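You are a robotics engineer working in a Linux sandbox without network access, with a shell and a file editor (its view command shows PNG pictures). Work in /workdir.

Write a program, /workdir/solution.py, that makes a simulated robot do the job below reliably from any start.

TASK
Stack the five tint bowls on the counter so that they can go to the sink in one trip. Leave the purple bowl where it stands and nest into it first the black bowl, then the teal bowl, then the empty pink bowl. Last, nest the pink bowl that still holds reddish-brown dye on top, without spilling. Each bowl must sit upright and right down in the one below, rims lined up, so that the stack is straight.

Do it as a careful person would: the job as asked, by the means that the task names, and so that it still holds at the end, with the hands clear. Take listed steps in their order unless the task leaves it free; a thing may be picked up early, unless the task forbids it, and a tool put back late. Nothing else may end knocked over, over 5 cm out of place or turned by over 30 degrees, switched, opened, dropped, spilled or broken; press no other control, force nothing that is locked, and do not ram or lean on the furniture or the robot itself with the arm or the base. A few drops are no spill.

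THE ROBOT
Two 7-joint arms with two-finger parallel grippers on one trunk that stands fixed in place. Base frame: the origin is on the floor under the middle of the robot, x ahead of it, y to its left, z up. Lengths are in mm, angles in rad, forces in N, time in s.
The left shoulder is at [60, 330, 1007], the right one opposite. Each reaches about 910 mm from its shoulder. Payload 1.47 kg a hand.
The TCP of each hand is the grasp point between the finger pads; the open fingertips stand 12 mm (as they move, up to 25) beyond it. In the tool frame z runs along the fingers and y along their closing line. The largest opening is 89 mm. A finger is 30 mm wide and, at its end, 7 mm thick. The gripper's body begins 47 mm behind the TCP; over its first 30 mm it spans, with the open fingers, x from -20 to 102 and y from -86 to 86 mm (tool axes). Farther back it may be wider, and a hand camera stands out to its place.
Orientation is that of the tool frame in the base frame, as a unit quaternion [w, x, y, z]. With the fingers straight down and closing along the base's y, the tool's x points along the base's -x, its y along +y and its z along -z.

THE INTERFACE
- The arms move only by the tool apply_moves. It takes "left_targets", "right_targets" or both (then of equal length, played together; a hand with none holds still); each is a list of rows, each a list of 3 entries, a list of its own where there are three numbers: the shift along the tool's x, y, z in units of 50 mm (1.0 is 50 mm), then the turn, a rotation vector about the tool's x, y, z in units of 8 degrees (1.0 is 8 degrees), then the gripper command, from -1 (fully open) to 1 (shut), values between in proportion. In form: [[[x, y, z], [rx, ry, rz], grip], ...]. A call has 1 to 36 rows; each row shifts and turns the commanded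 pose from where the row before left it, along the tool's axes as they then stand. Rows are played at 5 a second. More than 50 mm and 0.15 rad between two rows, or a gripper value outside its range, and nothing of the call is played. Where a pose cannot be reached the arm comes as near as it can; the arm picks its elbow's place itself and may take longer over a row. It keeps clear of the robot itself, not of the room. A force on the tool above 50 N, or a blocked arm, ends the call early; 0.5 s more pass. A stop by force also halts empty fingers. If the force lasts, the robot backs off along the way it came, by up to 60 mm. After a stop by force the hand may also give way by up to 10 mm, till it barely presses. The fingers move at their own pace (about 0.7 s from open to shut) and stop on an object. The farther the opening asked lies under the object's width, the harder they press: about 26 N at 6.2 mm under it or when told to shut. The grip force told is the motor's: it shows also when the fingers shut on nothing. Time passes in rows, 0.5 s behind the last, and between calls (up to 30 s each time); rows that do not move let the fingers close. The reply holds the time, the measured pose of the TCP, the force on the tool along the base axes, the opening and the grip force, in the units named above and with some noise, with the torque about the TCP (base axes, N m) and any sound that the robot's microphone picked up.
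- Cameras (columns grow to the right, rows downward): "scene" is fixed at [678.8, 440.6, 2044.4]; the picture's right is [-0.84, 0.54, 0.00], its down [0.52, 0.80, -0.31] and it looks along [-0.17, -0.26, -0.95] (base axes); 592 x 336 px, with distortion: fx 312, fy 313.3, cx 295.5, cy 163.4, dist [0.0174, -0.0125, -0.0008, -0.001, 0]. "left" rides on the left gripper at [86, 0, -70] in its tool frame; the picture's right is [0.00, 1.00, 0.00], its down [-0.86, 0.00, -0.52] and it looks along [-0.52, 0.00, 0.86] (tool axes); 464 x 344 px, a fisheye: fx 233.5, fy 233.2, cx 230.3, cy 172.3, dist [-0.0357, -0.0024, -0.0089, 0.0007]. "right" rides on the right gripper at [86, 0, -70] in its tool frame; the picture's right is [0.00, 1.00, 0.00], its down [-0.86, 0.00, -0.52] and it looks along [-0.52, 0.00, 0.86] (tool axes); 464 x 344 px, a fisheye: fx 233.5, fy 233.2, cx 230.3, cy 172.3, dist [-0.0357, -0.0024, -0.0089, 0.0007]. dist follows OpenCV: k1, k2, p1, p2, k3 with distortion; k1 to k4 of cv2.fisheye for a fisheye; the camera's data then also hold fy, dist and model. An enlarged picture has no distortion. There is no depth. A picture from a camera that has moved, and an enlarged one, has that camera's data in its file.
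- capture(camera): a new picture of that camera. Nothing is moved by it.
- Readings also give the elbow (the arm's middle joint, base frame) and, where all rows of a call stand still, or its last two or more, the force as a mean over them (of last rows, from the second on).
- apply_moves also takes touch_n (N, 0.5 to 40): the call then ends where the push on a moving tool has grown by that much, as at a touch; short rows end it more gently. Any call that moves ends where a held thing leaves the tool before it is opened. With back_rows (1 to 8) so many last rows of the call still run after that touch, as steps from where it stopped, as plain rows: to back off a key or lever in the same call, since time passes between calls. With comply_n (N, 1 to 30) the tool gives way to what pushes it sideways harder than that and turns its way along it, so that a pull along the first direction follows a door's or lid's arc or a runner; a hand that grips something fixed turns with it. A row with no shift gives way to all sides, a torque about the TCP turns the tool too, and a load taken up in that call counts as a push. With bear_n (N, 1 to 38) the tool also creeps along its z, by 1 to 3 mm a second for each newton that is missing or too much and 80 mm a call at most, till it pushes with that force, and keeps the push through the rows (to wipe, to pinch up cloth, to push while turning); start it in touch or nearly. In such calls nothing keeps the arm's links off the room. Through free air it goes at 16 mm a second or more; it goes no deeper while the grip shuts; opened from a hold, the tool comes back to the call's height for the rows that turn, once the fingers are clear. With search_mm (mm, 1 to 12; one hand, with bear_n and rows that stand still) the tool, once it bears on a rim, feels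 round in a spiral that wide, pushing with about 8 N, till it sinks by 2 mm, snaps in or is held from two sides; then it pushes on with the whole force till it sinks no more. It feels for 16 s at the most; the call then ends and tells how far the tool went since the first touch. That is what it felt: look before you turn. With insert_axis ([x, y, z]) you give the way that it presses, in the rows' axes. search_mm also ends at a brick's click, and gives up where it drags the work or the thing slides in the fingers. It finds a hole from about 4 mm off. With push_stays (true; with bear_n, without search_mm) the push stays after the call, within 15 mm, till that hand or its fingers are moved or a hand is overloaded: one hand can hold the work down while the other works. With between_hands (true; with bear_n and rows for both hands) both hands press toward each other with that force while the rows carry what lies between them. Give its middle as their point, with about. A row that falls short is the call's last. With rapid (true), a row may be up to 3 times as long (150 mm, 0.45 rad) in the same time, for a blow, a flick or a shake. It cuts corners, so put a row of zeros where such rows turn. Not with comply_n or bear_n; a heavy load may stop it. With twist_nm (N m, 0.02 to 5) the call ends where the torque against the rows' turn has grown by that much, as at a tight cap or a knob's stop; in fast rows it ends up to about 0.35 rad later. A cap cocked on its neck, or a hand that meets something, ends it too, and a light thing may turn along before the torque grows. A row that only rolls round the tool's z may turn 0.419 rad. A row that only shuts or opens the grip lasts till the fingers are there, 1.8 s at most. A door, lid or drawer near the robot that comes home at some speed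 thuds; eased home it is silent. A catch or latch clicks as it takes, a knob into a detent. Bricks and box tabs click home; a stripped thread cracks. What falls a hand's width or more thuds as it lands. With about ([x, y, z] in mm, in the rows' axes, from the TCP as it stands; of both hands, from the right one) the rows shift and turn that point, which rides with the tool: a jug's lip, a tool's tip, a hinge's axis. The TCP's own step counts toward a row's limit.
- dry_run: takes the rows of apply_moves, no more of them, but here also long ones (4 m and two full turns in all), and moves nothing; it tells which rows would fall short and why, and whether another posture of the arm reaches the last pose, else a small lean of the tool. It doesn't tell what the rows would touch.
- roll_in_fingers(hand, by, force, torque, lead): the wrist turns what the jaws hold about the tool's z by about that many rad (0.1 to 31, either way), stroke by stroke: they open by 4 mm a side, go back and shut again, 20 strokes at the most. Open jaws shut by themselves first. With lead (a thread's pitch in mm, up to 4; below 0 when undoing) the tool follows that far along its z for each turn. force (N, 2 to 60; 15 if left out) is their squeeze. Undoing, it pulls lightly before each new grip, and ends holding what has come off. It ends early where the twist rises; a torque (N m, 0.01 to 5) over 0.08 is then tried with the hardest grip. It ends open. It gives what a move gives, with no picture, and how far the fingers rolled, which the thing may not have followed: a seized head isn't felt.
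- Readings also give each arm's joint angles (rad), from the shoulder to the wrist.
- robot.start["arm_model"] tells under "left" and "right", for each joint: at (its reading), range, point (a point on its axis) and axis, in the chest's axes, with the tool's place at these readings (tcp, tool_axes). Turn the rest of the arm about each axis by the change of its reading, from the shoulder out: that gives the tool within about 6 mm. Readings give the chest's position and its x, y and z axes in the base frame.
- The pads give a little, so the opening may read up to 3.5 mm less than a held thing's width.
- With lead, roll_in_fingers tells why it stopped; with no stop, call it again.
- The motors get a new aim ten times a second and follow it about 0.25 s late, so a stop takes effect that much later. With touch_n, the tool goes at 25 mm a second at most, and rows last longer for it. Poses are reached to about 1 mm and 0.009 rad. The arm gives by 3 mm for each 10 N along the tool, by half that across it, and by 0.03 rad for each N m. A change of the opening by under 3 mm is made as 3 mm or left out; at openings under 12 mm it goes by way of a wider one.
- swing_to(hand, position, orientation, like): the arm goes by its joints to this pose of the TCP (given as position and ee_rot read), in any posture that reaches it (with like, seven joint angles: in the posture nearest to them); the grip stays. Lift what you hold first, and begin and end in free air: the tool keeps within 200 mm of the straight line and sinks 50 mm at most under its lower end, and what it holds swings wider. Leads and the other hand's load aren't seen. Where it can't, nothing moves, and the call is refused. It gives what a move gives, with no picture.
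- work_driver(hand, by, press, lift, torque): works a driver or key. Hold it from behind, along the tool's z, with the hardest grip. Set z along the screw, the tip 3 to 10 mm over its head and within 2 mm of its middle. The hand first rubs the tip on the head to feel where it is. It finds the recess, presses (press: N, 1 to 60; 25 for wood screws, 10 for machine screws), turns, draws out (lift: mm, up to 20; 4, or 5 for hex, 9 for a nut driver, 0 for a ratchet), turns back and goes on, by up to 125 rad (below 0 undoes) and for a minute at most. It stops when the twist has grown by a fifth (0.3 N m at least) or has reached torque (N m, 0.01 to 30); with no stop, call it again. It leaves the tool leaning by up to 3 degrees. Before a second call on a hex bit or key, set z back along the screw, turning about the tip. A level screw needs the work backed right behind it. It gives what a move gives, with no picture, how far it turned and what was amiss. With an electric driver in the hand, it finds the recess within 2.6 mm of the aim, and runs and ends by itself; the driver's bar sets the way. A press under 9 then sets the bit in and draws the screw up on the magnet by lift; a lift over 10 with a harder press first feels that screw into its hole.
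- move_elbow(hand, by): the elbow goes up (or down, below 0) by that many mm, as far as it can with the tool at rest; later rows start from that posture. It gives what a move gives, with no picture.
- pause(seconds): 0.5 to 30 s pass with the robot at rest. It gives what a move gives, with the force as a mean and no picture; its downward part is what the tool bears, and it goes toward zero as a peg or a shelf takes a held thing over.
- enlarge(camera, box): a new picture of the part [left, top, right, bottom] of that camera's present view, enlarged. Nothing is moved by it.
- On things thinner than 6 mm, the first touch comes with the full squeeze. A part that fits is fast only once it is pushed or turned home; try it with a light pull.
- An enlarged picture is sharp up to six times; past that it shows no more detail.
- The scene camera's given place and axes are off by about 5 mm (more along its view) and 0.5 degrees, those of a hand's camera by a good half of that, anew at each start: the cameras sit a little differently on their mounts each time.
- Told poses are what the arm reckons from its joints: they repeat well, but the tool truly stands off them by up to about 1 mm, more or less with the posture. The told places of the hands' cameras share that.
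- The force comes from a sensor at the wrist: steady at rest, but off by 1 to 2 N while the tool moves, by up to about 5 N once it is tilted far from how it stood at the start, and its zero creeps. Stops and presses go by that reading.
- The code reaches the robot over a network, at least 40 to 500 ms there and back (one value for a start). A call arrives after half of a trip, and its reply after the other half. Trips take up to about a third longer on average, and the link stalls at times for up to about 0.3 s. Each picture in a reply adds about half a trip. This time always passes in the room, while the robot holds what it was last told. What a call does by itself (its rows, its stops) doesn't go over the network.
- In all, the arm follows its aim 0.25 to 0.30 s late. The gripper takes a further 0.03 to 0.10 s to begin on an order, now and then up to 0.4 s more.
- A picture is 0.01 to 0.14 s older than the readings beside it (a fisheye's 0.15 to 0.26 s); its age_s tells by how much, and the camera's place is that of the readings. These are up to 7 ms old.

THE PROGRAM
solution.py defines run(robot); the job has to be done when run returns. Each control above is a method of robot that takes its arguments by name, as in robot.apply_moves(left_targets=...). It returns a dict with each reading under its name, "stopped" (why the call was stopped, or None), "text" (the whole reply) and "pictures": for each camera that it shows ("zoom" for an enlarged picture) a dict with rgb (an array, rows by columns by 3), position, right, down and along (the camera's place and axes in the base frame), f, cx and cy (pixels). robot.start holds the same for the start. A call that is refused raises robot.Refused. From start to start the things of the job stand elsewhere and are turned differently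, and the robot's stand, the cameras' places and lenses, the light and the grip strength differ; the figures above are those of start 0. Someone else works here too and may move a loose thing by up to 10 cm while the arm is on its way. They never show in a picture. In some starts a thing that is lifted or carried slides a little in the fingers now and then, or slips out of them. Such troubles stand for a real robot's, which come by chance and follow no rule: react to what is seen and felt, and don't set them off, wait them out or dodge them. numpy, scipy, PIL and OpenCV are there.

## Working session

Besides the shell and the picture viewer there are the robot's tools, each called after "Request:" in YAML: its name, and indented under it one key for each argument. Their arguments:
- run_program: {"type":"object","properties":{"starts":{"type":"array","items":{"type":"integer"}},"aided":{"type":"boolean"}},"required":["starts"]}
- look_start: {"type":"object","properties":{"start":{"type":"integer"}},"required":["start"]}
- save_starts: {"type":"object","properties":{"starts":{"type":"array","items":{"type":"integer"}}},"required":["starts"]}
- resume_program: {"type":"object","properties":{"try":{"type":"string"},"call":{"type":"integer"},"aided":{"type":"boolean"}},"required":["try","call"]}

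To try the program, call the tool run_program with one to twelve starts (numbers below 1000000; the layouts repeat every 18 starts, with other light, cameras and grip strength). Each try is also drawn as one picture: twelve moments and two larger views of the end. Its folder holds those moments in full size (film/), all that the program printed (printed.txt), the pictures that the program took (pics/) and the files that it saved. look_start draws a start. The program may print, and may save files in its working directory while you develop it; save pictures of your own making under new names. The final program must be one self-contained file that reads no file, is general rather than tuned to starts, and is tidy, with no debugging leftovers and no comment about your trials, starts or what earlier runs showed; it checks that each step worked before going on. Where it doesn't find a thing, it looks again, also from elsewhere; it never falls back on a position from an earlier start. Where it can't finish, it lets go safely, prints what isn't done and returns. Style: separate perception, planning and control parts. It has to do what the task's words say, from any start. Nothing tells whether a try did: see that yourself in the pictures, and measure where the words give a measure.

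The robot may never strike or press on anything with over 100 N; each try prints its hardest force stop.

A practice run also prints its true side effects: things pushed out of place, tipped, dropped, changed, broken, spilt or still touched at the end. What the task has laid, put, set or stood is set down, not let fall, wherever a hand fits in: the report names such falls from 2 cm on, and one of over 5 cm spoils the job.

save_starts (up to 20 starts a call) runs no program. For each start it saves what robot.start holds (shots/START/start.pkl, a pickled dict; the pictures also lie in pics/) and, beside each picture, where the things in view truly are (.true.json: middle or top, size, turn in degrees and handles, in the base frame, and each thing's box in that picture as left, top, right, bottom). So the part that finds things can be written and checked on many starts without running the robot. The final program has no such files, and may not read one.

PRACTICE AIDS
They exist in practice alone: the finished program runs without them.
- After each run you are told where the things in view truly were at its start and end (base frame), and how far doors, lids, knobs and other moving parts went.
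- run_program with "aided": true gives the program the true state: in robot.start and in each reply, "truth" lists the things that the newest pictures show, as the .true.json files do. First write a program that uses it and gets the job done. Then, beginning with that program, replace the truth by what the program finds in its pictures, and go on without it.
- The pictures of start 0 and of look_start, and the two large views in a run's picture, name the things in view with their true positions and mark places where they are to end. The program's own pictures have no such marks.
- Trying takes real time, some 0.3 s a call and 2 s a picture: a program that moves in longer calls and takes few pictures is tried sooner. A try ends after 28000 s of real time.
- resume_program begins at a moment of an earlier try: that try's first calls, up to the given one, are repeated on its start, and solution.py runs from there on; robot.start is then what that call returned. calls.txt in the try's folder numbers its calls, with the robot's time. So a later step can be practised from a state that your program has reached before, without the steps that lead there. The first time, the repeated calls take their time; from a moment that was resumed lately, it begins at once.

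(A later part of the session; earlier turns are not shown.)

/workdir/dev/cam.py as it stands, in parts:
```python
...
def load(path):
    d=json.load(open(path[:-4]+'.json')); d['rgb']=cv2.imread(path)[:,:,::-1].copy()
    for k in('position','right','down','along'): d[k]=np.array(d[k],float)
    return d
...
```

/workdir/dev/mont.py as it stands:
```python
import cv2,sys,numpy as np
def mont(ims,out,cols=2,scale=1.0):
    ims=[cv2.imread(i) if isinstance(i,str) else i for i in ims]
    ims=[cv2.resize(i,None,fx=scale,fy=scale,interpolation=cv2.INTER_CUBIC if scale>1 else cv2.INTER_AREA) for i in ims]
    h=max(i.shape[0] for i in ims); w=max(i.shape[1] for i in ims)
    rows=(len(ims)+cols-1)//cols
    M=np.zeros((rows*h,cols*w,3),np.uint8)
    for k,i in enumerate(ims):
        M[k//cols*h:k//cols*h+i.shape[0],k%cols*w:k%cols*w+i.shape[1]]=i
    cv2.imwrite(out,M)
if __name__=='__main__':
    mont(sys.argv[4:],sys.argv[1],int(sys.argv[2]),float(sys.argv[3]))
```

Request:
run_program:
  starts: [0,1,2,3,4,5]
  aided: true

```text
start 0: the program ran to its end; ended at 259 s after 165 calls; force stops 0; side effects: none; picture: runs/005_start0/film.png
truly, at the start (base frame, mm): black tint bowl middle [649.0, 304.0, 936.0], turned 0.0 degrees; purple tint bowl top [690.0, 124.0, 909.0], turned 0.0 degrees; teal tint bowl middle [575.0, -101.0, 936.0], turned 14.0 degrees; black bowl top [630.0, 304.0, 909.0], turned 0.0 degrees; pink tint bowl middle [602.0, 541.0, 936.0], turned 82.0 degrees; teal bowl top [557.0, -106.0, 909.0], turned 14.0 degrees; pink tint bowl middle [589.0, -340.0, 936.0], turned 92.0 degrees; pink tint bowl top [599.0, 523.0, 909.0], turned 82.0 degrees
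truly, at the end (base frame, mm): black tint bowl middle [673.0, 130.0, 952.0], turned 162.0 degrees; teal tint bowl middle [675.0, 113.0, 969.0], turned -144.0 degrees; pink tint bowl middle [672.0, 130.0, 985.0], turned 163.0 degrees; teal bowl top [690.0, 124.0, 942.0], turned -144.0 degrees; pink tint bowl middle [675.0, 114.0, 1002.0], turned -144.0 degrees; pink tint bowl top [689.0, 125.0, 959.0], turned 163.0 degrees; measuring beaker middle [830.0, 560.0, 955.0], turned -90.0 degrees; second purple clip jaw middle [800.0, 444.0, 917.0], turned to -0.0 degrees (shut 0.0, open 28.0); purple sectioning clip middle [799.0, 442.0, 910.0], turned -110.0 degrees; black tint brush middle [819.0, -251.0, 908.0], turned -86.0 degrees
truly, parts that move: second purple clip jaw turns from 0 (shut) to 28 (open) degrees: -0 at the start, -0 to -0 on the way, -0 at the end; first purple clip jaw turns from 0 (shut) to 28 (open) degrees: -0 at the start, -0 to -0 on the way, -0 at the end; tint drawer slides from 0 (shut) to 352 (open) mm: 0 at the start, 0 to 0 on the way, 0 at the end; top roller drawer slides from 0 (shut) to 352 (open) mm: 0 at the start, 0 to 0 on the way, 0 at the end; color mixer start button slides from 0 (shut) to 3 (open) mm: -0 at the start, -0 to -0 on the way, -0 at the end; foil drawer slides from 0 (shut) to 352 (open) mm: 0 at the start, 0 to 0 on the way, 0 at the end; color scale tare button slides from 0 (shut) to 2 (open) mm: -0 at the start, -0 to -0 on the way, -0 at the end
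0.5 0.5 0.8] t None
    left teal in tool [ 33.6  -1.  156.5] (1, [937.0, 1001.0]) gap 38.0 F [ 0.3  0.1 -0.5] t None
  STACK [('purple', [0.0, 0.0, 0.0], 0), ('black', [-0.5, -1.0, 16.0], 1), ('teal', [-1.0, -0.1, 33.0], 1)]
===== pink
Turn 82 120 38 [30. 53. 60.]
    open pink in tool [-0.1 36.5 77.3] (0, [905.0, 966.0]) gap 32.0 F [-0.2 -0.1  0.6] t None
    shut pink in tool [ 2.4 37.6 78.1] (1, [904.0, 968.0]) gap 4.8 F [ 0.1 -0.1  1. ] t None
    turned pink in tool [ 2.6 37.8 78.5] (2, [908.0, 973.0]) gap 4.8 F [ 0.1  0.1 -0.3] t None
    left pink in tool [  2.1  37.8 123.4] (0, [905.0, 966.0]) gap 32.0 F [ 0.1  0.  -0.2] t None
Pick -156 0 8 [98. -0. 62.]
    open pink in tool [ 35.1  -0.6 110.4] (0, [905.0, 966.0]) gap 52.0 F [0. 0. 0.] t None
    shut pink in tool [ 35.6  -0.2 111.1] (0, [905.0, 966.0]) gap 24.1 F [0.1 0.1 0. ] t None
    lifted pink in tool [ 34.4  -0.4 111.2] (0, [927.0, 988.0]) gap 24.1 F [ 0.1 -0.4 -0.5] t None
    beside pink in tool [3.540e+01 1.000e-01 1.111e+02] (0, [950.0, 1012.0]) gap 24.1 F [ 0.  -0.1 -0.5] t None
    above pink in tool [ 34.7  -0.6 111.8] (0, [1010.0, 1072.0]) gap 24.1 F [ 0.   0.4 -0.6] t None
    near pink in tool [ 34.9  -0.3 111.2] (1, [960.0, 1024.0]) gap 24.1 F [0.1 0.5 0.1] t None
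    touch True [ 0.4 -0.1  0.5]
    touch pink in tool [ 34.5  -0.5 110.7] (1, [953.0, 1016.0]) gap 24.1 F [0.4 0.  1.1] t None
    left pink in tool [ 36.3  -1.1 156.3] (0, [954.0, 1016.0]) gap 38.0 F [0.  0.  0.1] t None
  STACK [('purple', [0.0, 0.0, 0.0], 0), ('black', [0.5, -1.0, 16.0], 1), ('teal', [-0.0, -0.1, 33.0], 1), ('pink', [0.6, 0.3, 49.0], 0)]
===== dye
Pick 92 0 8 [98. -0. 62.]
    open dye in tool [3.590e+01 1.000e-01 1.105e+02] (0, [905.0, 966.0]) gap 52.0 F [ 0.3  0.1 -0.2] t None
    shut dye in tool [ 35.8  -0.2 110.6] (0, [905.0, 966.0]) gap 24.1 F [-0.1  0.1 -0.2] t None
    lifted dye in tool [ 34.8   0.  110.6] (0, [927.0, 989.0]) gap 24.1 F [ 0.   0.2 -1.2] t None
    beside dye in tool [ 32.   -0.6 112.7] (3, [959.0, 1031.0]) gap 24.1 F [ 0.   0.5 -0.9] t None
    above dye in tool [ 32.9  -0.3 111.9] (3, [1021.0, 1092.0]) gap 24.1 F [-0.1  0.5 -0.9] t None
!!MOVED pink [691. 125. 954.] [691. 125. 975.] 162 -144 t None near
    near dye not seen
    touch True [ 0.3 -0.3  4.6]
    touch dye not seen
    left dye not seen
  STACK [('purple', [0.0, 0.0, 0.0], 0), ('black', [0.6, -0.7, 16.0], 1), ('teal', [-0.0, -1.1, 33.0], 1), ('pink', [-0.0, -0.1, 66.0], 2), ('dye', [-1.0, 1.9, 121.0], 0)]

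start 1: the program ran to its end; ended at 247 s after 134 calls; force stops 0; side effects: none; picture: runs/005_start1/film.png
truly, at the start (base frame, mm): black tint bowl middle [660.0, 238.0, 936.0], turned -86.0 degrees; purple tint bowl top [698.0, 50.0, 909.0], turned 0.0 degrees; teal tint bowl middle [631.0, -221.0, 936.0], turned -136.0 degrees; black bowl top [659.0, 257.0, 909.0], turned -86.0 degrees; pink tint bowl middle [653.0, 464.0, 936.0], turned -44.0 degrees; teal bowl top [644.0, -208.0, 909.0], turned -136.0 degrees; pink tint bowl middle [631.0, -435.0, 936.0], turned -88.0 degrees; pink tint bowl top [640.0, 477.0, 909.0], turned -44.0 degrees; purple tint bowl middle [717.0, 50.0, 936.0], turned 0.0 degrees
truly, at the end (base frame, mm): black tint bowl middle [683.0, 58.0, 951.0], turned 155.0 degrees; teal tint bowl middle [684.0, 41.0, 967.0], turned -150.0 degrees; pink tint bowl middle [683.0, 59.0, 984.0], turned 156.0 degrees; teal bowl top [700.0, 51.0, 941.0], turned -150.0 degrees; pink tint bowl middle [684.0, 41.0, 1000.0], turned -150.0 degrees; pink tint bowl top [699.0, 51.0, 957.0], turned 156.0 degrees; second purple clip jaw middle [808.0, 369.0, 917.0], turned to -0.0 degrees (shut 0.0, open 28.0); purple sectioning clip middle [807.0, 367.0, 910.0], turned -110.0 degrees; black tint brush middle [827.0, -325.0, 908.0], turned -86.0 degrees
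truly, parts that move: second purple clip jaw turns from 0 (shut) to 28 (open) degrees: -0 at the start, -0 to -0 on the way, -0 at the end; first purple clip jaw turns from 0 (shut) to 28 (open) degrees: -0 at the start, -0 to -0 on the way, -0 at the end; tint drawer slides from 0 (shut) to 352 (open) mm: 0 at the start, 0 to 0 on the way, 0 at the end; color mixer start button slides from 0 (shut) to 3 (open) mm: -0 at the start, -0 to -0 on the way, -0 at the end; foil drawer slides from 0 (shut) to 352 (open) mm: 0 at the start, 0 to 0 on the way, 0 at the end; top perm drawer slides from 0 (shut) to 352 (open) mm: 0 at the start, 0 to 0 on the way, 0 at the end; color scale tare button slides from 0 (shut) to 2 (open) mm: -0 at the start, -0 to -0 on the way, -0 at the end; top roller drawer slides from 0 (shut) to 352 (open) mm: 0 at the start, 0 to 0 on the way, 0 at the end
24.2 F [ 0.5 -0.6  0.9] t None
    left teal in tool [ 35.3  -0.8 155.1] (1, [935.0, 1000.0]) gap 37.8 F [ 0.3 -0.1  0. ] t None
  STACK [('purple', [0.0, 0.0, 0.0], 0), ('black', [-0.1, -0.5, 15.0], 1), ('teal', [-0.1, 0.5, 31.0], 1)]
===== pink
Turn -44 -120 38 [ 30. -53.  60.]
    open pink in tool [-1.2 37.1 77.1] (0, [905.0, 966.0]) gap 32.0 F [ 0.4 -1.   0.6] t None
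    shut pink in tool [-1.4 38.8 78.2] (1, [905.0, 967.0]) gap 5.5 F [ 0.3 -0.5  0.9] t None
    turned pink in tool [-1.8 37.8 78.9] (1, [908.0, 973.0]) gap 5.5 F [ 0.3 -0.3  0.1] t None
    left pink in tool [ -1.9  37.6 122.6] (0, [905.0, 966.0]) gap 32.0 F [0.2 0.1 0.1] t None
Pick -165 0 8 [98. -0. 62.]
    open pink in tool [ 34.9  -1.1 111.1] (0, [905.0, 966.0]) gap 51.9 F [0.  0.2 0.7] t None
    shut pink in tool [ 34.9  -1.2 111.2] (0, [905.0, 966.0]) gap 24.2 F [0.2 0.2 0.7] t None
    lifted pink in tool [ 34.3  -0.6 112.1] (1, [925.0, 988.0]) gap 24.2 F [ 0.1 -0.3 -0.1] t None
    beside pink in tool [ 35.   -1.4 111.6] (0, [949.0, 1010.0]) gap 24.2 F [0.1 0.3 0.1] t None
    above pink in tool [ 35.1  -0.7 111.6] (0, [1007.0, 1070.0]) gap 24.2 F [-0.3  0.1  0. ] t None
    near pink in tool [ 34.6  -1.3 111.7] (0, [958.0, 1021.0]) gap 24.2 F [-0.2  0.2  0. ] t None
    touch True [-0.   0.2  2.6]
    touch pink in tool [ 3.480e+01 -1.000e-01  1.112e+02] (0, [953.0, 1015.0]) gap 24.2 F [-0.2  0.1  1.3] t None
    left pink in tool [ 34.5   0.5 156.1] (1, [952.0, 1015.0]) gap 37.8 F [-0.1  0.2  0.1] t None
  STACK [('purple', [0.0, 0.0, 0.0], 0), ('black', [0.9, -0.5, 15.0], 1), ('teal', [1.0, -0.8, 31.0], 1), ('pink', [-0.1, -0.5, 48.0], 1)]
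===== dye
Pick -88 0 57 [93. -0. 66.]
    open dye in tool [65.1 -0.1 94.5] (0, [905.0, 966.0]) gap 51.9 F [-0.1 -0.2  0.1] t None
    shut dye in tool [65.2 -0.  94.6] (0, [905.0, 966.0]) gap 24.2 F [ 0.  -0.3  0.2] t None
    lifted dye in tool [65.6 -0.3 95. ] (0, [927.0, 989.0]) gap 24.2 F [-0.1  0.  -0.4] t None
    beside dye in tool [65.3 -0.2 95.4] (1, [965.0, 1028.0]) gap 24.2 F [-0.1  0.  -0.9] t None
    above dye in tool [64.6  0.1 94.8] (0, [1026.0, 1088.0]) gap 24.2 F [-0.1  0.  -1.2] t None
!!MOVED pink [699.  50. 953.] [700.  50. 977.] 156 -150 t None near
    near dye not seen
    touch True [ 0.1 -0.   0.9]
    touch dye not seen
    left dye not seen
  STACK [('purple', [0.0, 0.0, 0.0], 0), ('black', [-0.2, -0.8, 15.0], 1), ('teal', [0.0, -0.8, 31.0], 1), ('pink', [0.0, -0.8, 64.0], 0), ('dye', [-1.0, -0.8, 121.0], 0)]

start 2: the program ran to its end; ended at 230 s after 134 calls; force stops 0; side effects: none; picture: runs/005_start2/film.png
truly, at the start (base frame, mm): black tint bowl middle [689.0, 230.0, 936.0], turned 0.0 degrees; purple tint bowl top [730.0, 50.0, 909.0], turned 0.0 degrees; teal tint bowl middle [684.0, -130.0, 936.0], turned -10.0 degrees; black bowl top [670.0, 230.0, 909.0], turned 0.0 degrees; pink tint bowl middle [689.0, 527.0, 936.0], turned 139.0 degrees; teal bowl top [666.0, -127.0, 909.0], turned -10.0 degrees; pink tint bowl middle [666.0, -423.0, 936.0], turned -107.0 degrees; pink tint bowl top [703.0, 515.0, 909.0], turned 139.0 degrees
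truly, at the end (base frame, mm): black tint bowl middle [713.0, 56.0, 951.0], turned 157.0 degrees; teal tint bowl middle [713.0, 39.0, 967.0], turned -150.0 degrees; pink tint bowl middle [712.0, 55.0, 984.0], turned 157.0 degrees; teal bowl top [730.0, 49.0, 941.0], turned -150.0 degrees; pink tint bowl middle [714.0, 39.0, 1000.0], turned -151.0 degrees; pink tint bowl top [729.0, 48.0, 958.0], turned 157.0 degrees
truly, parts that move: second purple clip jaw turns from 0 (shut) to 28 (open) degrees: -0 at the start, -0 to -0 on the way, -0 at the end; first purple clip jaw turns from 0 (shut) to 28 (open) degrees: -0 at the start, -0 to -0 on the way, -0 at the end; tint drawer slides from 0 (shut) to 352 (open) mm: 0 at the start, 0 to 0 on the way, 0 at the end; color mixer whisk turns from 0 (shut) to 360 (open) degrees: -0 at the start, -0 to -0 on the way, -0 at the end; foil drawer slides from 0 (shut) to 352 (open) mm: 0 at the start, 0 to 0 on the way, 0 at the end; color mixer start button slides from 0 (shut) to 3 (open) mm: -0 at the start, -0 to -0 on the way, -0 at the end; color scale tare button slides from 0 (shut) to 2 (open) mm: -0 at the start, -0 to -0 on the way, -0 at the end; top roller drawer slides from 0 (shut) to 352 (open) mm: 0 at the start, 0 to 0 on the way, 0 at the end
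1 F [ 0.3 -0.5 -0.5] t None
    above teal in tool [ 34.6   1.  111.7] (0, [993.0, 1055.0]) gap 24.1 F [ 0.2 -0.3 -0.6] t None
    near teal in tool [ 33.3   0.2 111.2] (0, [943.0, 1005.0]) gap 24.1 F [ 0.4 -0.3 -0.7] t None
    touch True [-0.2  0.2  2.3]
    touch teal in tool [ 33.7   0.9 111.1] (0, [937.0, 999.0]) gap 24.1 F [0.7 0.1 1.2] t None
    left teal in tool [ 35.6   0.5 155.5] (0, [937.0, 999.0]) gap 38.2 F [ 0.3 -0.5 -0.3] t None
  STACK [('purple', [0.0, 0.0, 0.0], 0), ('black', [0.0, -0.2, 15.0], 1), ('teal', [0.0, -0.8, 32.0], 0)]
===== pink
Pick 139 0 8 [98. -0. 62.]
    open pink in tool [ 35.7  -0.8 110.9] (0, [905.0, 966.0]) gap 51.8 F [-0.6  0.1 -0.2] t None
    shut pink in tool [ 36.1   0.  111.6] (0, [905.0, 966.0]) gap 24.1 F [-0.7  0.  -0.2] t None
    lifted pink in tool [ 36.3   0.2 111.7] (0, [926.0, 987.0]) gap 24.1 F [-0.6  0.2 -0.6] t None
    beside pink in tool [ 34.4   0.9 111.3] (0, [950.0, 1012.0]) gap 24.1 F [-0.5  0.1 -0.7] t None
    above pink in tool [ 34.    1.3 111.1] (0, [1009.0, 1071.0]) gap 24.1 F [-0.4  0.2 -0.4] t None
    near pink in tool [ 34.6   1.8 111. ] (0, [960.0, 1022.0]) gap 24.1 F [-0.6  0.1 -0.6] t None
    touch True [0.1 0.8 0.9]
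    touch pink in tool [ 34.7   1.4 111.2] (1, [953.0, 1015.0]) gap 24.1 F [-0.2  0.5  0.6] t None
    left pink in tool [3.520e+01 1.000e-01 1.564e+02] (0, [953.0, 1015.0]) gap 38.2 F [-0.5  0.1 -0.3] t None
  STACK [('purple', [0.0, 0.0, 0.0], 0), ('black', [0.0, 0.8, 15.0], 1), ('teal', [0.0, 0.2, 32.0], 1), ('pink', [0.0, -0.2, 48.0], 0)]
===== dye
Pick -107 0 8 [98. -0. 62.]
    open dye in tool [ 35.4   0.5 110.5] (0, [905.0, 966.0]) gap 51.8 F [ 0.3 -0.4 -0.1] t None
    shut dye in tool [ 35.5   0.2 110.6] (0, [905.0, 966.0]) gap 24.1 F [ 0.7 -0.4  0.2] t None
    lifted dye in tool [ 35.   -0.2 111. ] (0, [926.0, 988.0]) gap 24.1 F [ 0.1 -0.3 -1.2] t None
    beside dye in tool [3.440e+01 1.000e-01 1.116e+02] (0, [966.0, 1029.0]) gap 24.1 F [ 0.3 -0.5 -1.1] t None
    above dye in tool [ 35.6  -0.3 110.4] (0, [1026.0, 1088.0]) gap 24.1 F [ 0.3 -0.3 -1.2] t None
!!MOVED pink [729.  48. 953.] [730.  48. 977.] 157 -150 t None near
    near dye not seen
    touch True [-0.4  0.6 -0.3]
!!MOVED pink [730.  48. 977.] [730.  48. 969.] -150 -151 t None touch
    touch dye not seen
    left dye not seen
  STACK [('purple', [0.0, 0.0, 0.0], 0), ('black', [1.0, 0.8, 15.0], 1), ('teal', [0.0, 0.2, 31.0], 1), ('pink', [1.2, -0.0, 64.0], 1), ('dye', [1.0, 0.2, 121.0], 0)]

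start 3: the program ran to its end; ended at 253 s after 134 calls; force stops 0; side effects: none; picture: runs/005_start3/film.png
truly, at the start (base frame, mm): black tint bowl middle [658.0, 218.0, 936.0], turned 99.0 degrees; purple tint bowl top [706.0, -27.0, 909.0], turned -88.0 degrees; teal tint bowl middle [609.0, -241.0, 936.0], turned -23.0 degrees; black bowl top [661.0, 200.0, 909.0], turned 99.0 degrees; pink tint bowl middle [579.0, 431.0, 936.0], turned -72.0 degrees; teal bowl top [592.0, -234.0, 909.0], turned -23.0 degrees; pink tint bowl middle [661.0, -485.0, 936.0], turned -34.0 degrees; pink tint bowl top [573.0, 449.0, 909.0], turned -72.0 degrees; purple tint bowl middle [707.0, -45.0, 936.0], turned -88.0 degrees
truly, at the end (base frame, mm): black tint bowl middle [691.0, -18.0, 951.0], turned 152.0 degrees; teal tint bowl middle [691.0, -35.0, 967.0], turned -155.0 degrees; pink tint bowl middle [691.0, -18.0, 984.0], turned 151.0 degrees; teal bowl top [708.0, -27.0, 941.0], turned -155.0 degrees; pink tint bowl middle [690.0, -34.0, 1001.0], turned -155.0 degrees; pink tint bowl top [708.0, -27.0, 958.0], turned 151.0 degrees; second purple clip jaw middle [800.0, 281.0, 917.0], turned to -0.0 degrees (shut 0.0, open 28.0); purple sectioning clip middle [799.0, 279.0, 910.0], turned -110.0 degrees; black tint brush middle [819.0, -414.0, 908.0], turned -86.0 degrees; measuring beaker middle [830.0, 510.0, 955.0], turned -90.0 degrees
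truly, parts that move: second purple clip jaw turns from 0 (shut) to 28 (open) degrees: -0 at the start, -0 to -0 on the way, -0 at the end; tint drawer slides from 0 (shut) to 352 (open) mm: 0 at the start, 0 to 0 on the way, 0 at the end; first purple clip jaw turns from 0 (shut) to 28 (open) degrees: -0 at the start, -0 to -0 on the way, -0 at the end; color mixer start button slides from 0 (shut) to 3 (open) mm: -0 at the start, -0 to -0 on the way, -0 at the end; color scale tare button slides from 0 (shut) to 2 (open) mm: -0 at the start, -0 to -0 on the way, -0 at the end; foil drawer slides from 0 (shut) to 352 (open) mm: 0 at the start, 0 to 0 on the way, 0 at the end; top perm drawer slides from 0 (shut) to 352 (open) mm: 0 at the start, 0 to 0 on the way, 0 at the end; top roller drawer slides from 0 (shut) to 352 (open) mm: 0 at the start, 0 to 0 on the way, 0 at the end
 F [ 0.3  0.  -0.4] t None
  STACK [('purple', [0.0, 0.0, 0.0], 0), ('black', [0.3, 0.3, 15.0], 0), ('teal', [-0.2, 0.8, 32.0], 0)]
===== pink
Pick -72 0 8 [98. -0. 62.]
    open pink in tool [3.53e+01 1.00e-01 1.10e+02] (0, [905.0, 966.0]) gap 52.0 F [ 1.2  1.7 -1.1] t None
    shut pink in tool [ 35.4  -0.  110.1] (0, [905.0, 966.0]) gap 23.9 F [ 1.   1.6 -1.2] t None
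    lifted pink in tool [ 35.1  -0.2 110.8] (0, [927.0, 989.0]) gap 23.9 F [ 1.   1.6 -1.7] t None
    beside pink in tool [ 35.1  -0.2 110.8] (0, [950.0, 1011.0]) gap 23.9 F [ 0.  -0.3 -1.7] t None
    above pink in tool [ 35.1  -0.7 110.4] (0, [1011.0, 1073.0]) gap 23.9 F [-0.7 -1.1 -0.3] t None
    near pink in tool [ 35.9  -0.5 111. ] (0, [961.0, 1023.0]) gap 23.9 F [-0.3 -1.  -0.2] t None
    touch True [ 0.3 -0.5  0.2]
    touch pink in tool [ 34.9   0.  110.5] (0, [953.0, 1015.0]) gap 23.9 F [-0.6 -0.8  0.4] t None
    left pink in tool [ 36.5   0.4 155.3] (0, [953.0, 1016.0]) gap 38.0 F [-0.3 -1.1 -0.2] t None
  STACK [('purple', [0.0, 0.0, 0.0], 0), ('black', [0.3, 0.3, 15.0], 0), ('teal', [0.8, -0.2, 32.0], 0), ('pink', [0.2, 0.0, 48.0], 0)]
===== dye
Turn -34 -150 56 [-11. -60.  60.]
    open dye in tool [-0.1 36.4 77. ] (0, [905.0, 966.0]) gap 32.0 F [0.4 0.1 0.3] t None
    shut dye in tool [-2.4 38.8 78.3] (1, [904.0, 968.0]) gap 6.0 F [0.2 0.6 0.8] t None
    turned dye in tool [-1.  39.1 78.7] (1, [907.0, 973.0]) gap 6.0 F [-0.2 -0.1 -0.8] t None
    left dye in tool [-1.000e-01  3.830e+01  1.237e+02] (0, [905.0, 966.0]) gap 32.0 F [-0.2  0.5  0. ] t None
Pick 174 0 8 [98. -0. 62.]
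    open dye in tool [ 34.5  -0.9 111. ] (0, [905.0, 966.0]) gap 52.0 F [-0.1  0.4 -0.5] t None
    shut dye in tool [ 35.2  -0.5 110.2] (0, [905.0, 966.0]) gap 23.9 F [ 0.2  0.3 -0.1] t None
    lifted dye in tool [ 35.1   0.8 111.1] (0, [927.0, 989.0]) gap 23.9 F [ 0.2  0.6 -1.7] t None
    beside dye in tool [ 3.510e+01 -1.000e-01  1.105e+02] (0, [966.0, 1028.0]) gap 23.9 F [ 0.6 -0.1 -1.1] t None
    above dye in tool [ 35.7  -0.4 110.2] (0, [1026.0, 1089.0]) gap 23.9 F [ 0.9  0.1 -0.9] t None
!!MOVED pink [707. -27. 953.] [707. -27. 977.] 151 -155 t None near
    near dye not seen
    touch True [-0.4  0.4  0.6]
!!MOVED pink [707. -27. 977.] [707. -26. 969.] -155 -155 t None touch
    touch dye not seen
    left dye not seen
  STACK [('purple', [0.0, 0.0, 0.0], 0), ('black', [0.3, 0.3, 15.0], 1), ('teal', [0.8, -0.2, 31.0], 1), ('pink', [-0.2, 0.8, 65.0], 0), ('dye', [-0.2, -0.2, 122.0], 0)]

start 4: the program ran to its end; ended at 280 s after 152 calls; force stops 0; side effects: none; picture: runs/005_start4/film.png
truly, at the start (base frame, mm): black tint bowl middle [683.0, 219.0, 936.0], turned -2.0 degrees; purple tint bowl top [771.0, 50.0, 909.0], turned 0.0 degrees; teal tint bowl middle [729.0, -140.0, 936.0], turned 0.0 degrees; black bowl top [664.0, 220.0, 909.0], turned -2.0 degrees; pink tint bowl middle [636.0, 452.0, 936.0], turned -46.0 degrees; teal bowl top [711.0, -140.0, 909.0], turned 0.0 degrees; pink tint bowl middle [738.0, -306.0, 936.0], turned 166.0 degrees; pink tint bowl top [623.0, 465.0, 909.0], turned -46.0 degrees
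truly, at the end (base frame, mm): black tint bowl middle [754.0, 57.0, 951.0], turned 159.0 degrees; teal tint bowl middle [755.0, 42.0, 967.0], turned -152.0 degrees; pink tint bowl middle [754.0, 57.0, 983.0], turned 158.0 degrees; teal bowl top [772.0, 51.0, 941.0], turned -152.0 degrees; pink tint bowl middle [755.0, 41.0, 999.0], turned -152.0 degrees; pink tint bowl top [771.0, 51.0, 957.0], turned 158.0 degrees
truly, parts that move: second purple clip jaw turns from 0 (shut) to 28 (open) degrees: -0 at the start, -0 to -0 on the way, -0 at the end; tint drawer slides from 0 (shut) to 352 (open) mm: 0 at the start, 0 to 0 on the way, 0 at the end; first purple clip jaw turns from 0 (shut) to 28 (open) degrees: -0 at the start, -0 to -0 on the way, -0 at the end; color mixer start button slides from 0 (shut) to 3 (open) mm: -0 at the start, -0 to -0 on the way, -0 at the end; color scale tare button slides from 0 (shut) to 2 (open) mm: -0 at the start, -0 to -0 on the way, -0 at the end; foil drawer slides from 0 (shut) to 352 (open) mm: 0 at the start, 0 to 0 on the way, 0 at the end; top perm drawer slides from 0 (shut) to 352 (open) mm: 0 at the start, 0 to 0 on the way, 0 at the end; top roller drawer slides from 0 (shut) to 352 (open) mm: 0 at the start, 0 to 0 on the way, 0 at the end
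 38.0 F [0.2 0.3 0.6] t None
  STACK [('purple', [0.0, 0.0, 0.0], 0), ('black', [0.3, 0.4, 15.0], 1), ('teal', [0.3, 0.7, 31.0], 0)]
===== pink
Turn -46 -120 38 [ 30. -53.  60.]
    open pink in tool [ 0.4 36.7 77.8] (0, [905.0, 966.0]) gap 31.9 F [-0.4 -0.1  0.5] t None
    shut pink in tool [-2.  37.9 78.4] (1, [903.0, 969.0]) gap 4.3 F [-0.5  0.4  0.8] t None
    turned pink in tool [-3.3 37.5 78.7] (2, [907.0, 972.0]) gap 4.3 F [ 0.5  0.5 -0.7] t None
    left pink in tool [ -2.   37.1 121.9] (0, [905.0, 966.0]) gap 31.9 F [ 0.2  0.4 -0.4] t None
Pick -169 0 8 [98. -0. 62.]
    open pink in tool [ 34.7   0.4 110.3] (0, [905.0, 966.0]) gap 51.9 F [-0.4  0.7  0.9] t None
    shut pink in tool [ 35.2   0.5 111.1] (0, [905.0, 966.0]) gap 24.1 F [-0.5  1.   1. ] t None
    lifted pink in tool [ 34.4   0.6 111.3] (1, [926.0, 989.0]) gap 24.1 F [-0.7  1.   0.5] t None
    beside pink in tool [ 34.9   0.  111.9] (1, [949.0, 1012.0]) gap 24.1 F [0.  1.1 0.1] t None
    above pink in tool [ 34.9  -0.2 111. ] (0, [1009.0, 1071.0]) gap 24.1 F [-0.4  0.7  0.3] t None
    near pink in tool [ 3.510e+01 -1.000e-01  1.114e+02] (1, [959.0, 1022.0]) gap 24.1 F [-0.1  0.8  0.1] t None
    touch True [-0.3 -0.1  1.5]
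    touch pink in tool [ 34.3   0.5 111.5] (0, [953.0, 1014.0]) gap 24.1 F [-0.3  0.5  1. ] t None
    left pink in tool [ 34.4   0.5 155.2] (0, [953.0, 1014.0]) gap 38.0 F [0.  0.7 0.5] t None
  STACK [('purple', [0.0, 0.0, 0.0], 0), ('black', [0.3, 0.4, 15.0], 1), ('teal', [0.3, 0.7, 31.0], 0), ('pink', [0.2, 0.1, 48.0], 0)]
===== dye
Pick 166 0 8 [98. -0. 62.]
    open dye in tool [ 35.2   0.2 110.6] (0, [905.0, 966.0]) gap 51.9 F [0.4 0.  0.2] t None
    shut dye in tool [3.520e+01 1.000e-01 1.107e+02] (0, [905.0, 966.0]) gap 24.1 F [0.4 0.  0.5] t None
    lifted dye in tool [ 35.4   0.3 111.2] (0, [926.0, 987.0]) gap 24.1 F [ 0.1  0.  -0.6] t None
    beside dye in tool [ 34.7  -0.2 111.8] (0, [966.0, 1027.0]) gap 24.1 F [ 0.3  0.4 -0.6] t None
    above dye in tool [ 3.490e+01 -1.000e-01  1.108e+02] (0, [1025.0, 1087.0]) gap 24.1 F [ 0.4  0.4 -0.9] t None
!!MOVED pink [771.  50. 953.] [770.  51. 977.] 158 -152 t None near
    near dye not seen
    touch True [ 0.2 -0.1 -0.4]
!!MOVED pink [770.  51. 977.] [771.  50. 968.] -152 -152 t None touch
    touch dye not seen
    left dye not seen
  STACK [('purple', [0.0, 0.0, 0.0], 0), ('black', [0.3, 0.4, 15.0], 0), ('teal', [0.3, 0.7, 31.0], 1), ('pink', [0.3, -0.3, 63.0], 0), ('dye', [0.3, -1.3, 120.0], 0)]

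start 5: the program ran to its end; ended at 288 s after 152 calls; force stops 0; side effects: none; picture: runs/005_start5/film.png
truly, at the start (base frame, mm): black tint bowl middle [636.0, 254.0, 936.0], turned 36.0 degrees; purple tint bowl top [740.0, 19.0, 909.0], turned 0.0 degrees; teal tint bowl middle [699.0, -174.0, 936.0], turned 165.0 degrees; black bowl top [621.0, 243.0, 909.0], turned 36.0 degrees; pink tint bowl middle [711.0, 520.0, 936.0], turned 77.0 degrees; teal bowl top [717.0, -179.0, 909.0], turned 165.0 degrees; pink tint bowl middle [703.0, -413.0, 936.0], turned -25.0 degrees; pink tint bowl top [707.0, 502.0, 909.0], turned 77.0 degrees
truly, at the end (base frame, mm): black tint bowl middle [727.0, 27.0, 951.0], turned 154.0 degrees; teal tint bowl middle [727.0, 11.0, 967.0], turned -154.0 degrees; pink tint bowl middle [727.0, 26.0, 983.0], turned 155.0 degrees; teal bowl top [744.0, 19.0, 940.0], turned -154.0 degrees; pink tint bowl middle [727.0, 11.0, 999.0], turned -153.0 degrees; pink tint bowl top [745.0, 19.0, 956.0], turned 155.0 degrees
truly, parts that move: second purple clip jaw turns from 0 (shut) to 28 (open) degrees: -0 at the start, -0 to -0 on the way, -0 at the end; tint drawer slides from 0 (shut) to 352 (open) mm: 0 at the start, 0 to 0 on the way, 0 at the end; first purple clip jaw turns from 0 (shut) to 28 (open) degrees: -0 at the start, -0 to -0 on the way, -0 at the end; color mixer start button slides from 0 (shut) to 3 (open) mm: -0 at the start, -0 to -0 on the way, -0 at the end; foil drawer slides from 0 (shut) to 352 (open) mm: 0 at the start, 0 to 0 on the way, 0 at the end; color scale tare button slides from 0 (shut) to 2 (open) mm: -0 at the start, -0 to -0 on the way, -0 at the end;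 top roller drawer slides from 0 (shut) to 352 (open) mm: 0 at the start, 0 to 0 on the way, 0 at the end; top perm drawer slides from 0 (shut) to 352 (open) mm: 0 at the start, 0 to 0 on the way, 0 at the end
0.1 -0.1 -0.1] t None
    turned pink in tool [ 1.3 37.9 78.8] (1, [908.0, 972.0]) gap 5.2 F [-0.5  0.5 -0.1] t None
    left pink in tool [  1.8  37.1 122.6] (0, [905.0, 966.0]) gap 31.9 F [-0.6  0.6  0.4] t None
Pick -162 0 8 [98. -0. 62.]
    open pink in tool [ 35.   -0.  111.6] (0, [905.0, 966.0]) gap 52.0 F [-0.8  0.6 -0.4] t None
    shut pink in tool [ 36.3  -0.  112.1] (0, [905.0, 966.0]) gap 24.0 F [-0.7  0.8 -0.3] t None
    lifted pink in tool [ 36.1  -0.4 112.7] (1, [926.0, 989.0]) gap 24.0 F [-0.6  0.6 -0.8] t None
    beside pink in tool [ 36.2  -0.2 112.3] (1, [947.0, 1009.0]) gap 24.0 F [-0.5  0.5 -1.2] t None
    above pink in tool [ 35.9  -0.2 111.7] (1, [1007.0, 1072.0]) gap 24.0 F [-0.3  0.  -1.4] t None
    near pink in tool [ 35.6  -0.4 112.1] (0, [959.0, 1021.0]) gap 24.0 F [-0.3  0.1 -1.3] t None
    touch True [-0.2  0.4  1.3]
    touch pink in tool [ 35.6  -0.2 111.9] (1, [951.0, 1015.0]) gap 24.0 F [-0.9  0.1  0.2] t None
    left pink in tool [ 3.68e+01 -1.00e-01  1.56e+02] (1, [951.0, 1016.0]) gap 37.9 F [-0.3 -0.1 -1.1] t None
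  STACK [('purple', [0.0, 0.0, 0.0], 0), ('black', [0.8, 0.2, 15.0], 0), ('teal', [0.6, 0.1, 31.0], 0), ('pink', [0.9, 0.5, 47.0], 1)]
===== dye
Turn -25 -160 50 [ 21. -57.  60.]
    open dye in tool [  0.2 -37.   77.2] (0, [905.0, 966.0]) gap 31.9 F [-0.4  0.3 -0.1] t None
    shut dye in tool [  0.2 -38.6  78.3] (1, [905.0, 967.0]) gap 7.6 F [-0.7  0.3  0.7] t None
    turned dye in tool [  0.2 -38.2  79.5] (1, [908.0, 973.0]) gap 7.6 F [ 0.3  0.3 -1.2] t None
    left dye in tool [  0.3 -37.7 123.1] (0, [905.0, 966.0]) gap 31.6 F [-0.2  0.4 -0.1] t None
Pick 175 0 8 [98. -0. 62.]
    open dye in tool [ 34.6   0.2 111.6] (0, [905.0, 966.0]) gap 51.6 F [-0.2  0.   0. ] t None
    shut dye in tool [3.480e+01 1.000e-01 1.116e+02] (0, [905.0, 966.0]) gap 24.0 F [-0.2 -0.1  0. ] t None
    lifted dye in tool [ 34.2   0.9 112.3] (0, [925.0, 987.0]) gap 24.0 F [ 0.2 -0.3 -1.5] t None
    beside dye in tool [ 34.2   0.4 112.6] (0, [962.0, 1024.0]) gap 24.0 F [ 0.   0.3 -0.9] t None
    above dye in tool [ 34.7   0.6 112.1] (0, [1023.0, 1085.0]) gap 24.0 F [-0.3  0.  -0.9] t None
!!MOVED pink [743.  18. 952.] [742.  18. 974.] 156 -153 t None near
    near dye not seen
    touch True [0.5 0.5 2.6]
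    touch dye not seen
    left dye not seen
  STACK [('purple', [0.0, 0.0, 0.0], 0), ('black', [-0.4, -0.1, 15.0], 0), ('teal', [-0.4, 0.1, 31.0], 0), ('pink', [-0.5, 0.4, 63.0], 0), ('dye', [-0.5, -0.6, 118.0], 0)]
```

```bash
cd /workdir; for s in 0 1 2 3 4 5; do echo "--$s"; grep -E "!!|\(([3-9]|[0-9][0-9]+), " runs/005_start$s/printed.txt | grep -v "MOVED pink.*\(near\|touch\)" | cut -c1-200; done; du -sh runs; df -h . | tail -1
```

```text
--0
!!TROUBLE the right arm was stopped: stopped in row 10 (right hand): the held thing left the tool; the commanded pose is now the measured one gap 0.0 [535.9 -83.9 995.8] lifted
    beside dye in tool [ 32.   -0.6 112.7] (3, [959.0, 1031.0]) gap 24.1 F [ 0.   0.5 -0.9] t None
    above dye in tool [ 32.9  -0.3 111.9] (3, [1021.0, 1092.0]) gap 24.1 F [-0.1  0.5 -0.9] t None
--1
--2
--3
--4
--5
378M	runs
/dev/vda        252G  1.8G   80G   3% /
```

```bash
cd /workdir; sed -n '/===== teal/,/===== pink/p' runs/005_start0/printed.txt | cut -c1-200; cat runs/005_start0/calls.txt | sed -n '40,62p' | tr '\n' ';'
python3 - <<'EOF'
import pickle,sys
sys.path.insert(0,'dev')
from mont import mont
L=pickle.load(open('runs/005_start0/log.pkl','rb'))
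print([(i,l['cam'][0],l['tag']) for i,l in enumerate(L)][:30])
mont([L[i]['pic']['rgb'][:,:,::-1] for i in (2,4,8,10,11,12,13,14,15,16,17,18)],'pics/a.png',4,1.0)
EOF
```

```text
===== teal
Turn 14 -150 54 [-21. -57.  60.]
    open teal in tool [-0.3 37.  77.2] (0, [905.0, 966.0]) gap 31.6 F [-0.1 -0.3 -0.1] t None
    shut teal in tool [-0.3 39.2 78.8] (1, [904.0, 968.0]) gap 7.2 F [-0.1 -0.1  0.3] t None
    turned teal in tool [ 1.1 38.3 78.8] (1, [907.0, 973.0]) gap 7.2 F [ 0.3 -0.1 -0.5] t None
    left teal in tool [  0.8  38.  123.1] (0, [905.0, 966.0]) gap 32.4 F [ 0.4 -0.3 -0.2] t None
Pick -135 0 0 [98. -0. 62.]
    open teal in tool [3.490e+01 1.000e-01 1.102e+02] (0, [905.0, 966.0]) gap 52.4 F [ 0.  -0.3  0. ] t None
    shut teal in tool [3.490e+01 1.000e-01 1.103e+02] (0, [905.0, 966.0]) gap 24.1 F [ 0.  -0.3  0. ] t None
    lifted teal in tool [ 34.9   0.3 111.2] (0, [928.0, 989.0]) gap 24.1 F [ 0.3  0.  -0.9] t None
!!TROUBLE the right arm was stopped: stopped in row 10 (right hand): the held thing left the tool; the commanded pose is now the measured one gap 0.0 [535.9 -83.9 995.8] lifted
    [595.96212723 -28.86290796 905.        ] (0, [905.0, 966.0])
Pick -139 0 0 [98. -0. 62.]
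    open teal in tool [ 35.5  -0.5 110.7] (0, [905.0, 966.0]) gap 52.0 F [ 0.2 -0.2 -0.1] t None
    shut teal in tool [ 35.5  -0.8 110.6] (0, [905.0, 966.0]) gap 24.1 F [ 0.3  0.  -0.1] t None
    lifted teal in tool [ 35.4  -0.2 111.1] (0, [926.0, 988.0]) gap 24.1 F [ 0.1 -0.3 -0.6] t None
    beside teal in tool [ 35.7  -0.2 111.6] (0, [934.0, 997.0]) gap 24.1 F [ 0.2 -0.1 -0.4] t None
    above teal in tool [ 33.6  -0.5 111.9] (1, [991.0, 1057.0]) gap 24.1 F [ 0.2 -0.4 -0.6] t None
    near teal in tool [ 33.5  -0.5 112.9] (1, [940.0, 1007.0]) gap 24.1 F [-0.1 -0.1 -0.3] t None
    touch True [ 0.1 -0.1  3.6]
    touch teal in tool [ 33.6  -1.1 111.9] (1, [937.0, 1001.0]) gap 24.1 F [0.5 0.5 0.8] t None
    left teal in tool [ 33.6  -1.  156.5] (1, [937.0, 1001.0]) gap 38.0 F [ 0.3  0.1 -0.5] t None
  STACK [('purple', [0.0, 0.0, 0.0], 0), ('black', [-0.5, -1.0, 16.0], 1), ('teal', [-1.0, -0.1, 33.0], 1)]
===== pink
40 76.3 s apply_moves;41 76.3 s capture;42 77.8 s apply_moves;43 79.8 s apply_moves;44 79.8 s capture;45 79.9 s capture;46 84.1 s apply_moves;47 84.2 s capture;48 89.2 s apply_moves;49 94.0 s apply_moves;50 94.0 s capture;51 96.3 s apply_moves;52 96.3 s capture;53 98.0 s apply_moves;54 98.0 s capture;55 99.2 s apply_moves;56 104.6 s apply_moves;57 110.0 s apply_moves;58 110.1 s capture;59 111.3 s apply_moves;60 112.7 s apply_moves;61 114.3 s apply_moves;62 114.3 s capture;[(0, 's', 'start'), (1, 's', 'survey'), (2, 'l', 'pregrasp'), (3, 'l', 'open'), (4, 'l', 'shut'), (5, 'l', 'turned'), (6, 'l', 'left'), (7, 's', 'survey'), (8, 'l', 'pregrasp'), (9, 'l', 'open'), (10, 'l', 'shut'), (11, 'l', 'lifted'), (12, 'l', 'beside'), (13, 'l', 'above'), (14, 'r', 'above'), (15, 'l', 'near'), (16, 'l', 'touch'), (17, 'l', 'left'), (18, 'r', 'left'), (19, 's', 'survey'),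 (20, 'r', 'pregrasp'), (21, 'r', 'open'), (22, 'r', 'shut'), (23, 'r', 'turned'), (24, 'r', 'left'), (25, 's', 'survey'), (26, 'r', 'pregrasp'), (27, 'r', 'open'), (28, 'r', 'shut'), (29, 'r', 'lifted')]
```

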